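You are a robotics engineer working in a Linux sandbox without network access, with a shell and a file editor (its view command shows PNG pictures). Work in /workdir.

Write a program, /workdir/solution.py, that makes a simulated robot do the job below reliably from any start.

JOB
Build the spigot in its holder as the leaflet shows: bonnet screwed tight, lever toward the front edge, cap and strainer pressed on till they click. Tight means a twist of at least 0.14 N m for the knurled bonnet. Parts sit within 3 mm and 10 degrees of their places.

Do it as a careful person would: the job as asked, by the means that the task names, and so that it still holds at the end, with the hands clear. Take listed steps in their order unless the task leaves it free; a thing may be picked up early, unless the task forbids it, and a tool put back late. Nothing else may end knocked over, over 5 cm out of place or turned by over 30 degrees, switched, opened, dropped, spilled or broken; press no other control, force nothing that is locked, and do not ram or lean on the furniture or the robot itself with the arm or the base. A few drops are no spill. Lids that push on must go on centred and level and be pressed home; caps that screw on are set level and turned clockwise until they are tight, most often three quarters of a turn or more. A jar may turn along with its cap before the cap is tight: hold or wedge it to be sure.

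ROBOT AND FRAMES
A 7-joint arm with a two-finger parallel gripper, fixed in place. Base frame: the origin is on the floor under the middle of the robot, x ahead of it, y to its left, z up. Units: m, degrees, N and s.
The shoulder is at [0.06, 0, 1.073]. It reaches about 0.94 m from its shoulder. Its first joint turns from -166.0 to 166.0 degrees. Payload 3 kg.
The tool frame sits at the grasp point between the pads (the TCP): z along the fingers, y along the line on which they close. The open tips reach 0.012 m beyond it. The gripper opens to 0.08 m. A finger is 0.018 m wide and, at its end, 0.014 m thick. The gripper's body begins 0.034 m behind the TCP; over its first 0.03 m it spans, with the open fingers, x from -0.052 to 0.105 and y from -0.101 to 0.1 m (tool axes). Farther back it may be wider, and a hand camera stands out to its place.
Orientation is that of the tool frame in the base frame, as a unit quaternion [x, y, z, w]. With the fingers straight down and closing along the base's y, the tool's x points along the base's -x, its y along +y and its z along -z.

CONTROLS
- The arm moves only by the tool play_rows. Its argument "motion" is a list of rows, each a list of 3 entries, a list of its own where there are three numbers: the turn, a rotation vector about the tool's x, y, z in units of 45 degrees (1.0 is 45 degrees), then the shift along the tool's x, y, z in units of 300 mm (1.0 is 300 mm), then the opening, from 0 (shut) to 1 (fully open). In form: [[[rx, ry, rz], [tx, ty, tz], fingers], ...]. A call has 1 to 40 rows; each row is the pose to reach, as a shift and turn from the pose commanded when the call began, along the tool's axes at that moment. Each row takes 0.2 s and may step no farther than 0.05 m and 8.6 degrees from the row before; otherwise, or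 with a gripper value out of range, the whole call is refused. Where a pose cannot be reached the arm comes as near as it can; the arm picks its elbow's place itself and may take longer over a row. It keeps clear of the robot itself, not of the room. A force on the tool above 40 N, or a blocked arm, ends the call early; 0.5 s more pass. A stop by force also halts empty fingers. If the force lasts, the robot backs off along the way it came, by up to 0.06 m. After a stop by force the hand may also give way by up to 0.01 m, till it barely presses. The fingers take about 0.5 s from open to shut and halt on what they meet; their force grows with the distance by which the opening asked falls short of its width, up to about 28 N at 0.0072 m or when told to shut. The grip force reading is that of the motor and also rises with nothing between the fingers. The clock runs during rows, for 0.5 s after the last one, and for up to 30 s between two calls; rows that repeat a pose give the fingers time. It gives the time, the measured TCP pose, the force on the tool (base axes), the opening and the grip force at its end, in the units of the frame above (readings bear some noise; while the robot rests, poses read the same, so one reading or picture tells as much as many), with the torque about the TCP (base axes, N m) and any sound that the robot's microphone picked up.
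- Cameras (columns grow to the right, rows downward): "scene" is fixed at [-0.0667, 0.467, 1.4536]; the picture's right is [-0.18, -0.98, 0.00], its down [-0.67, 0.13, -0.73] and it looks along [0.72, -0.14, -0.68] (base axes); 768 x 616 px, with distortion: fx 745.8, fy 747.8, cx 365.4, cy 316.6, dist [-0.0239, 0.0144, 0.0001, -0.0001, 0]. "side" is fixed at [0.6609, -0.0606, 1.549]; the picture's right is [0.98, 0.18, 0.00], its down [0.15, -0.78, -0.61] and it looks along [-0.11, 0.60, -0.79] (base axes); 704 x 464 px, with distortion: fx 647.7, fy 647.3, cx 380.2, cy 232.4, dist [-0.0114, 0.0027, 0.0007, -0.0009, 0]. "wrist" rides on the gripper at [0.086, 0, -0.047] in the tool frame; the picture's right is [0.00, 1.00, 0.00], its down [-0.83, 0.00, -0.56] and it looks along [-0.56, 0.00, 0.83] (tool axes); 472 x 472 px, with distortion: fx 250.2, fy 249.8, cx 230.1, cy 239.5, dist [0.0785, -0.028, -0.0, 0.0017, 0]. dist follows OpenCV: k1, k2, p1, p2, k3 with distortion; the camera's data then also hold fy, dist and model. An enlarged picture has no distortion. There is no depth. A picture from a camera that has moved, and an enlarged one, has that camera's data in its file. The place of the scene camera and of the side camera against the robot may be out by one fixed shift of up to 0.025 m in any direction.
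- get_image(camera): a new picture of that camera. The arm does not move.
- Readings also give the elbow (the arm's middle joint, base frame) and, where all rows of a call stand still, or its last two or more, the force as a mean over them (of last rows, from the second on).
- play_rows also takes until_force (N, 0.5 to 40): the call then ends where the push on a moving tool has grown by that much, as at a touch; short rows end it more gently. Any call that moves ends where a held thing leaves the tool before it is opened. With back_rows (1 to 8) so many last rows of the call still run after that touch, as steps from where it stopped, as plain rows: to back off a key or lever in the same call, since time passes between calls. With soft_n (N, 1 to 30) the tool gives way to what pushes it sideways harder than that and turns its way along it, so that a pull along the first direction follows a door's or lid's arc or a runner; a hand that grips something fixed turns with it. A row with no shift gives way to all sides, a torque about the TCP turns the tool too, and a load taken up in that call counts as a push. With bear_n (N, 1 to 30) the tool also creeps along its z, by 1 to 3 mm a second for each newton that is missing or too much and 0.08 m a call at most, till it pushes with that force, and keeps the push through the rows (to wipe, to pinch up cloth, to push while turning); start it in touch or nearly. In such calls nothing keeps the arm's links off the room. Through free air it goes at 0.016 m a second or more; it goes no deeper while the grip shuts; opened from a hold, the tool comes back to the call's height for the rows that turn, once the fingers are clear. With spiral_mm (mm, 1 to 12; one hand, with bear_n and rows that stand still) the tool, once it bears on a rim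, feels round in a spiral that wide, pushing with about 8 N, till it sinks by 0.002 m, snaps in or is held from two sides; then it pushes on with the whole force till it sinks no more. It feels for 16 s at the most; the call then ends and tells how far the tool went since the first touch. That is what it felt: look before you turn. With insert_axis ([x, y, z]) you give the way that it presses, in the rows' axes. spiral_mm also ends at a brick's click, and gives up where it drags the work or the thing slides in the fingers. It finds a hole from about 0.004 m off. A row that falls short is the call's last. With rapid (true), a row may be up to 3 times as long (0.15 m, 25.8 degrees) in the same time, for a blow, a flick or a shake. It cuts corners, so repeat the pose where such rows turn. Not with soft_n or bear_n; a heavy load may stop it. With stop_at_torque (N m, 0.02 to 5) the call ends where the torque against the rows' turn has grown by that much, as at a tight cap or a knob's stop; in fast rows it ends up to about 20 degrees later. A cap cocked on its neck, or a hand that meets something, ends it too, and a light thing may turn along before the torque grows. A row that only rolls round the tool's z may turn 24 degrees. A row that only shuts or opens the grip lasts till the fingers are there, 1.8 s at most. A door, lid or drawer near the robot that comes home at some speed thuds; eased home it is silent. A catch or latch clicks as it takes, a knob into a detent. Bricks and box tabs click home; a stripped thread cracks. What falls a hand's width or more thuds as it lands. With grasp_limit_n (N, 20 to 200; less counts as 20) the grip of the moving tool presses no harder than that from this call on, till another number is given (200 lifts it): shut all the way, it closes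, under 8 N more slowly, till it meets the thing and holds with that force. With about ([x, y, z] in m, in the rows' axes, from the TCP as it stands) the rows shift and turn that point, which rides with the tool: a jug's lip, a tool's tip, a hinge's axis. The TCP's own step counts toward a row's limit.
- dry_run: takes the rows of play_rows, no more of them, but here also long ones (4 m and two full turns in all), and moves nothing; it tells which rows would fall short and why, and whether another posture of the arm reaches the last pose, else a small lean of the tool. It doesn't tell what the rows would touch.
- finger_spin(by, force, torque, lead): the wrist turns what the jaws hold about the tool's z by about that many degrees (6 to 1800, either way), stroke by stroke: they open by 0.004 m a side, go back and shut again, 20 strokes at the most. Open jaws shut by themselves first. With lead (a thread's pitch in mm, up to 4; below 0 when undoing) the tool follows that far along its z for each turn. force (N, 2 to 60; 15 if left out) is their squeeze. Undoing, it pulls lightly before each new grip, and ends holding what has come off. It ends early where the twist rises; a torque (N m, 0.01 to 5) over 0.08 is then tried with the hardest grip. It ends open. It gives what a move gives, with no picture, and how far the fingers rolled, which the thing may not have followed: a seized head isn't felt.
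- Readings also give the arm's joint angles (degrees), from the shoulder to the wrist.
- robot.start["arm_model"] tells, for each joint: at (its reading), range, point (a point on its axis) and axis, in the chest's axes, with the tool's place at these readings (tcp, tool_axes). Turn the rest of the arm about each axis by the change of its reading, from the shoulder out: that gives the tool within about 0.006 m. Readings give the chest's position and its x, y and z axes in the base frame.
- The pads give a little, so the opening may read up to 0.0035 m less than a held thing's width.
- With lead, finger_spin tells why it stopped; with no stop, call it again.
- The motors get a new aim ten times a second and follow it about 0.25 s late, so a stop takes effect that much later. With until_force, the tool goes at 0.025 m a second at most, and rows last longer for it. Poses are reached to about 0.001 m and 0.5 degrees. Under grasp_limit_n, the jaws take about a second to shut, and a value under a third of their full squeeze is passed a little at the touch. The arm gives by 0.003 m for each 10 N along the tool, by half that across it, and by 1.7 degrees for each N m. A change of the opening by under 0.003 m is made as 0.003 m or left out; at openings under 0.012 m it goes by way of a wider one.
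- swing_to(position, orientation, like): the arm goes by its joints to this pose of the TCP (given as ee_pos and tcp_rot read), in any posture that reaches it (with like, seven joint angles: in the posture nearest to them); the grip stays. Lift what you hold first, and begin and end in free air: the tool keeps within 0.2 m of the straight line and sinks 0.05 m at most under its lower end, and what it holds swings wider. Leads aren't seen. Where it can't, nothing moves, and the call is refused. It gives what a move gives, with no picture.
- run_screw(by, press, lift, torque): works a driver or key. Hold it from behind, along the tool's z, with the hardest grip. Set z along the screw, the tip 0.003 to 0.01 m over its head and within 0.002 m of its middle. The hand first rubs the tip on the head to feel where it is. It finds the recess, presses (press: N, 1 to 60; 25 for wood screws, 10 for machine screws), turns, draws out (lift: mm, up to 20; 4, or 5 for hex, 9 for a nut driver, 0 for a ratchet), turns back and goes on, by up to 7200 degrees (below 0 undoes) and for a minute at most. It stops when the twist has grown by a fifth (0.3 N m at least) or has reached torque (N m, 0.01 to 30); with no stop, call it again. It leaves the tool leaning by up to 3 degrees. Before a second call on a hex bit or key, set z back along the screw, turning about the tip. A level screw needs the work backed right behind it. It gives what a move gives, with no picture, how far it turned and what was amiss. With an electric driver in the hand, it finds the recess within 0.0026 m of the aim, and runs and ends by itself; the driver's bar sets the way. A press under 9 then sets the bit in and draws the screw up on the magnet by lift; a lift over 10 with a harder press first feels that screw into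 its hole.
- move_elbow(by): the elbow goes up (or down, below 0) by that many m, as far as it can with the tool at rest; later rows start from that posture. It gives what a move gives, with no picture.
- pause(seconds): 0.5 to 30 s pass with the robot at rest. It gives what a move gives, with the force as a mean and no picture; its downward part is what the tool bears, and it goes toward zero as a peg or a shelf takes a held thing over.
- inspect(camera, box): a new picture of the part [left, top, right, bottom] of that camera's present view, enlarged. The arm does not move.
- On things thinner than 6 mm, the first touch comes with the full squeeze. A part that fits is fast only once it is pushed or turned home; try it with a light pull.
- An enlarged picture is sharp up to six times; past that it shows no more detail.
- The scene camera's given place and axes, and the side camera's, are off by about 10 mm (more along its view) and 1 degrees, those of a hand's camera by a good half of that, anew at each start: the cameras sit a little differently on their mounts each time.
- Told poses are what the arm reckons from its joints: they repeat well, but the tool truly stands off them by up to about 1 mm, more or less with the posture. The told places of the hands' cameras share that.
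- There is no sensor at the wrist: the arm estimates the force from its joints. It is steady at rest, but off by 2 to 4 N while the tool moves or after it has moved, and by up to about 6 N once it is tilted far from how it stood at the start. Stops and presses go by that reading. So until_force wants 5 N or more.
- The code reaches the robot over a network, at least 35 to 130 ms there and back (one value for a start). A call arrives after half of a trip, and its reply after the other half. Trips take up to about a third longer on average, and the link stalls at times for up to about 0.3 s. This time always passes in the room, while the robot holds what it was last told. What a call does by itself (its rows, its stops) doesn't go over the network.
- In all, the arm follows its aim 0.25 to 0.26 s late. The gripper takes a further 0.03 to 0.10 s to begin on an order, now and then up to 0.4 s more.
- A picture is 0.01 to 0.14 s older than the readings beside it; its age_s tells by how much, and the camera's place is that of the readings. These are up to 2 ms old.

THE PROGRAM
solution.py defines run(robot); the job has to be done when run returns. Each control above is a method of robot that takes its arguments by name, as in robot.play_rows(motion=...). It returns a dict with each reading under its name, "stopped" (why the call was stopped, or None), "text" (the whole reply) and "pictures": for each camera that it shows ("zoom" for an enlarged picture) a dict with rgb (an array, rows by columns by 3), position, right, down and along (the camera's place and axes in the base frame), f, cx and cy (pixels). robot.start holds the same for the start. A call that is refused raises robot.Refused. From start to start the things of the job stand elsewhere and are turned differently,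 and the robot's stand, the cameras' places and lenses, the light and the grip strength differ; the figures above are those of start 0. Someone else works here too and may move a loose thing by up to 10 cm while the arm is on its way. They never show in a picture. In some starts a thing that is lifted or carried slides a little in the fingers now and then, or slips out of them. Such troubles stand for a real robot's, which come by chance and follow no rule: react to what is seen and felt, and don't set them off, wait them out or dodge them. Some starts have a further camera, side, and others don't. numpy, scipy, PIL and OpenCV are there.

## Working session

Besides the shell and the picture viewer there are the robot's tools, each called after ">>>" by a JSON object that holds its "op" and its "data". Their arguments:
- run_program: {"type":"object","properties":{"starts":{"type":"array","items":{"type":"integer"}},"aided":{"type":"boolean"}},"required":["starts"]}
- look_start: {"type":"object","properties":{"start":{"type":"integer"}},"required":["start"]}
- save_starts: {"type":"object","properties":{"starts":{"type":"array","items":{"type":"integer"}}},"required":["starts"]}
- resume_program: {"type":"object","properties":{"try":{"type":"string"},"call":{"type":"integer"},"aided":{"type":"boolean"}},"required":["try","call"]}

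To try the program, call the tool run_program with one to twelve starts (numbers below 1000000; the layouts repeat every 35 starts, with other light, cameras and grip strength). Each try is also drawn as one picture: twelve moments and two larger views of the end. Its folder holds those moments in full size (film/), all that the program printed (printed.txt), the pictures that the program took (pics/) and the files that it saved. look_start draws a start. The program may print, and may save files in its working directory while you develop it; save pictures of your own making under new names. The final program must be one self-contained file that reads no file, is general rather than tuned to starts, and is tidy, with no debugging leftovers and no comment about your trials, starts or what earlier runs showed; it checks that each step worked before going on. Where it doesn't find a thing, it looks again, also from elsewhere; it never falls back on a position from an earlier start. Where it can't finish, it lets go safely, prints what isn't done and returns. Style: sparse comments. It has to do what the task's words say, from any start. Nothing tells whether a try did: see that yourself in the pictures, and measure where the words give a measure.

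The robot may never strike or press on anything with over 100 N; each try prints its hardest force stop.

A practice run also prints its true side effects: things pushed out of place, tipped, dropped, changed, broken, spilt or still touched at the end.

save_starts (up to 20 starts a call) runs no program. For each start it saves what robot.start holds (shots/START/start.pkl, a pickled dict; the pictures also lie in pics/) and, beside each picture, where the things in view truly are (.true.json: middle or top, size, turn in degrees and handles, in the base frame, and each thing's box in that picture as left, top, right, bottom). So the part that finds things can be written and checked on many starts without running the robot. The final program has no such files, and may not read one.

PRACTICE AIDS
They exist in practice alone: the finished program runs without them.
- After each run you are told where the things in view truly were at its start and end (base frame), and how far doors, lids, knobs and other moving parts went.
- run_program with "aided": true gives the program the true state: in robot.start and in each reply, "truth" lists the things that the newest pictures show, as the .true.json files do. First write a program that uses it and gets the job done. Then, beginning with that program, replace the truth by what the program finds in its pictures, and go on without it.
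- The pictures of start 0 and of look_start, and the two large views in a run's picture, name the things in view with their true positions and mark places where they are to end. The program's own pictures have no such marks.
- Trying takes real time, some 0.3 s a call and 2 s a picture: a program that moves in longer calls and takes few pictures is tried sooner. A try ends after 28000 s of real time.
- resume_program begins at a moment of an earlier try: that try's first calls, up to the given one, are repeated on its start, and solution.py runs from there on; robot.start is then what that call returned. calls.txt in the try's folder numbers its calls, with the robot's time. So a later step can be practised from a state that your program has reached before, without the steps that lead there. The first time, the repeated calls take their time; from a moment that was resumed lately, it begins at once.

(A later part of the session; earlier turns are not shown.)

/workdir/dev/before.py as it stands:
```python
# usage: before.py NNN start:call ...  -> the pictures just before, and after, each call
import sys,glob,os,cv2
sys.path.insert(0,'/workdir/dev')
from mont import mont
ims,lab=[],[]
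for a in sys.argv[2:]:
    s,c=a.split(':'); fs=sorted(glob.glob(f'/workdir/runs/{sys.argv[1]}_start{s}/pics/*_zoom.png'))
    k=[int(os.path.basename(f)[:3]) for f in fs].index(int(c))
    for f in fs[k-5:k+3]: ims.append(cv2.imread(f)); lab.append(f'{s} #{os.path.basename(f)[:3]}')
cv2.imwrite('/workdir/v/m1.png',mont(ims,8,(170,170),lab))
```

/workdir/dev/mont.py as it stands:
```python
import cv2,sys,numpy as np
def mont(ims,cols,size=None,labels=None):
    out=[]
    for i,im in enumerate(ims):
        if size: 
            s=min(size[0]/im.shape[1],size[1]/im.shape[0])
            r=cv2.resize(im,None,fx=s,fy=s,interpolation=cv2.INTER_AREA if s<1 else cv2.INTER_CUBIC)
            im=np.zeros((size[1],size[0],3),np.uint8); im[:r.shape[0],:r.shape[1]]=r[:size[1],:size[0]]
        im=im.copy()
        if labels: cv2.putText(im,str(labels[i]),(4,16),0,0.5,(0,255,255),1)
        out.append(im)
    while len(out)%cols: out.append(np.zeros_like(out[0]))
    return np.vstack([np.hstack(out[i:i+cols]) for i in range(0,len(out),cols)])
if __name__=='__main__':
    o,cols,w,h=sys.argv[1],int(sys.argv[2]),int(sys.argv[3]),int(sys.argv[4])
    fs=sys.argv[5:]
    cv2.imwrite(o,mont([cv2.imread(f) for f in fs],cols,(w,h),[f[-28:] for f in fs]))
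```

View /workdir/v/m1.png

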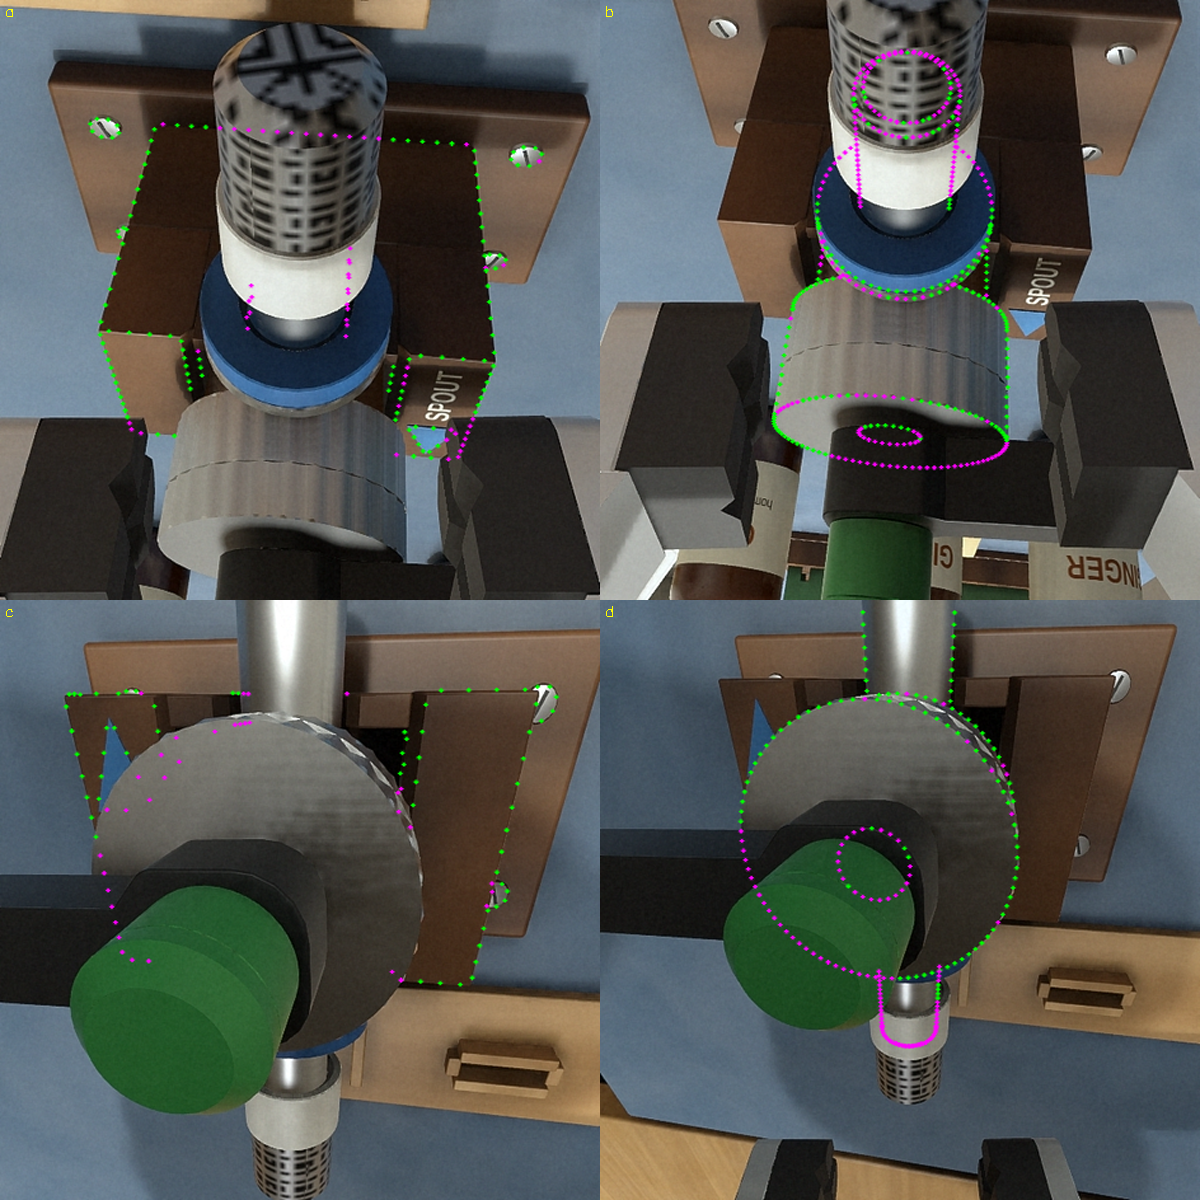

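```bash
cd /workdir && python3 dev/before.py 084 281:57 283:59 && cmp solution.py /tmp/final_084.py && cmp solution.py runs/084_start287/solution.py && echo identical && grep -n "#" solution.py | grep -v -- "-----" && sed -n 760,1250p solution.py | cut -c1-170 | grep -n "^def \|^class \|    def \|\"\"\"" | cut -c1-175 | head -130
```

```text
identical
199:# The holder's x runs from spout to shank and its y away from the front edge. Round parts lie along their z.
659:        limits[3, 0] = 32  # the elbow is straight here
671:        # A wrist that passes through its straight pose may come out turned over.
694:        # The tool's readings wander by a millimetre; a larger offset of the camera's told place is real.
779:        # The arm yields less along the line from its shoulder, so a straight push is aimed a little aside.
984:        self.balked = []    # tool poses that the arm failed to get to
1036:    span: tuple             # the heights over which it is so wide
1037:    floor: float = -99.0    # the fingers keep above this height,
1038:    pads: float = -99.0     # and their middle above this one
1040:    at: np.ndarray = np.eye(4)      # the frame, in the part's, for which all this holds
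1046:    base: str               # what it goes into or onto
1047:    seat: np.ndarray        # its pose in the base's frame
1048:    period: int             # the turn about its z that leaves it alike; 0 for any
1049:    mouth: float            # it meets the base this far from its seat,
1050:    caught: float           # can't fall off from here on
1051:    drop: float             # and is let go here
1053:    force: float = 8.0      # the push with which it is put in
1058:    top: float              # the height on it that they bear on
1061:    aside: float = 0.0      # the tool's offset from its axis
1062:    leaves: float = 0.0     # how far from its seat the fingers meet the base
1063:    follow: float = 0.0     # how far they go aside to meet a part that sits askew
1067:    lying: np.ndarray       # the part's pose, or one that looks alike
1068:    grasp: np.ndarray       # the tool's pose in that frame
1070:    across: bool = True     # the fingers close across the part's z, not along it
1084:MAKESHIFT = 25      # the cost of a grip that is kept for when there is no other
1130:PAD = 3.3       # the pads' middle lies this far beyond the TCP
1131:PLAY = 8.0      # the fingers open this much wider than a part
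1132:HOVER = 5.0     # a part waits this far from the mouth of its base
1176:    # Taken by its wall the gasket stays round; a hold by the ends frees what has rolled against something.
1432:FOUND = 0.45    # the share of a thing's edges that a picture must show
1799:            # Seen edge on, the shading on its round wall would pass for its outline.
1803:            # The picture can't tell both a ring's width and its distance.
1942:        # The face of a gasket on the shank would pass for the flange behind it.
2055:            # It cocks and jams unless the push eases it off the side of the shank that it drags on.
4:    def settle(self, goal):
5:        """Goes to a pose close by as exactly as the arm can."""
11:    def ease(self):
12:        """Takes back the push that the tool exerts."""
16:    def push(self, end, way, force, beyond, until_click, off):
17:        """Pushes along way in small steps, till the force is reached or the tool is so far beyond the pose end.
19:        It begins off its line by the vector off, and takes what it bears on back to that line."""
32:    def grip(self, opening):
38:    def spin(self, angle, torque, pitch):
39:        """Turns what stands between the fingers. True if the torque was reached."""
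44:    def camera(self, tool):
47:    def picture(self, camera, box):
58:    def look(self, point, size, camera="wrist"):
59:        """An enlarged picture of about size mm round a point."""
76:def tints(view):
77:    """Redness against blue and against green for each pixel, as logs of ratios, and the log of brightness."""
82:def shares(view, mask, points):
83:    """For each row of points, the share that falls on a mask."""
89:def peaks(places, score, least, apart, count):
90:    """The places with the highest scores, keeping apart."""
98:def covered(view, things, margin):
99:    """Which pixels show one of things, a list of (shape, pose), or lie within margin of it."""
108:def holder_spots(view, shoulder):
109:    """Places in reach where something of the holder's colour and size stands on the bench, the likeliest first."""
119:def arrow_first(view, holder):
120:    """The holder's pose, or its half turn: the one that has the blue arrow where the picture shows it."""
126:def bench_tints(view, holder):
132:def against_bench(view, holder):
133:    """The tints of a view less those of the bench round the holder."""
137:def find_leaflet(view, holder):
138:    """Where the bench's colour gives way to the leaflet's behind the holder: (pose, score)."""
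148:def find_bottles(view, holder):
149:    """Places where a light, round cap stands over a dark shoulder, as seen from above."""
160:def part_spots(view, holder, known, least):
161:    """Places on the bench with edges that none of the known things explains, the likeliest first."""
174:def calibrate(sightings, pads, holder):
175:    """The wrist camera's error on its mount and the holder's pose that suit all that the camera saw.
177:    sightings of the holder and pads, those of the open fingers, are lists of (view, pose)."""
186:    def poses(v):
189:    def residuals(v):
207:def fingers(opening):
211:def shape_of(name):
216:def skin_of(name):
220:class Room:
221:    """What stands where, and how near the robot comes to it."""
223:    def __init__(self, joints, level=TABLE, poses=()):
227:    def copy(self):
230:    def clearance(self, points, radius=0.0, ignore=()):
231:        """The least gap between balls round points and the room, up to 30 mm."""
240:    def gap(self, poses, opening, load=None, ignore=(), enough=0.5, spare=3):
241:        """The least gap between the room and the robot with its load, which is points in the tool's frame.
244:        There is no gap unless the joints keep spare degrees from their limits."""
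257:    def route(self, A, B, opening, load=None):
258:        """The lowest way from A to B that goes up, across and down with room to spare, or None."""
274:class Grip(NamedTuple):
275:    """A place where a part can be pinched."""
285:class Part(NamedTuple):
286:    """Where a part goes and how it is held. It goes in along its own -z."""
297:class Press(NamedTuple):
298:    """How the fingertips push a part home."""
307:class Hold(NamedTuple):
314:    def width(self):
317:    def firm(self):
318:        """Whether enough of the part lies on the pads."""
359:def attitudes(name):
360:    """Turns of a part that cover the ways in which it can come to lie."""
378:def touch(floor, azimuth, tilt, pads=-99.0):
379:    """The tool's pose, in a part's frame, with the pads astride its z and the fingers' lowest corner at floor."""
384:def poke(top, azimuth, tilt):
385:    """The tool's pose, in a part's frame, with the fingertips, or their leading corners, on its z at top."""
389:def cheapest(costs, extra):
390:    """The index with the least costs[k] + extra(k), or None. extra is slow and never below 0."""
401:def drops(part):
402:    """Where a part may be let go, each with a cost."""
406:def any_hold(name, lying, choose):
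407:    """What choose gives for a part's pose. Holds are tried 15 degrees apart; on a round part there are more in between."""
412:def all_holds(name, lying):
424:def releases(name, grasp, width):
425:    """The ways to leave a held part over the origin: (cost, its pose when let go, its pose once it has settled)."""
430:    def lying(down):
449:class Planner:
450:    """Chooses how to hold a part, so that the hand has room both where it lies and where it goes."""
452:    def __init__(self, room, margin=0.0):
453:        """margin: a hold has to stay possible if things lie about that much otherwise."""
456:    def costs(self, poses):
457:        """How awkward each tool pose is for the arm."""
470:    def pick_cost(self, name, hold):
471:        """The cost of taking a part from where it lies."""
482:    def place_cost(self, name, tool, width, axis, need):
483:        """The cost of bringing a part along axis toward its seat, where the tool has that pose, and where to let go."""
```

View /workdir/v/m1.png

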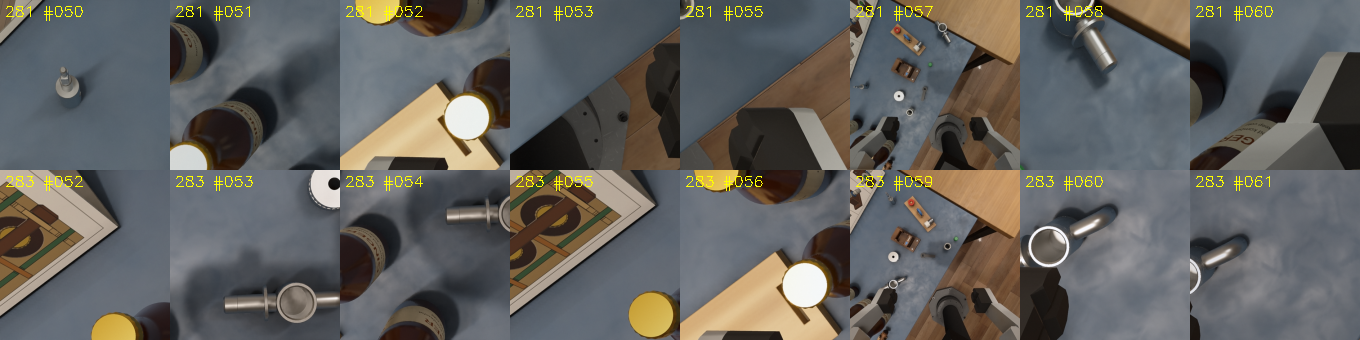

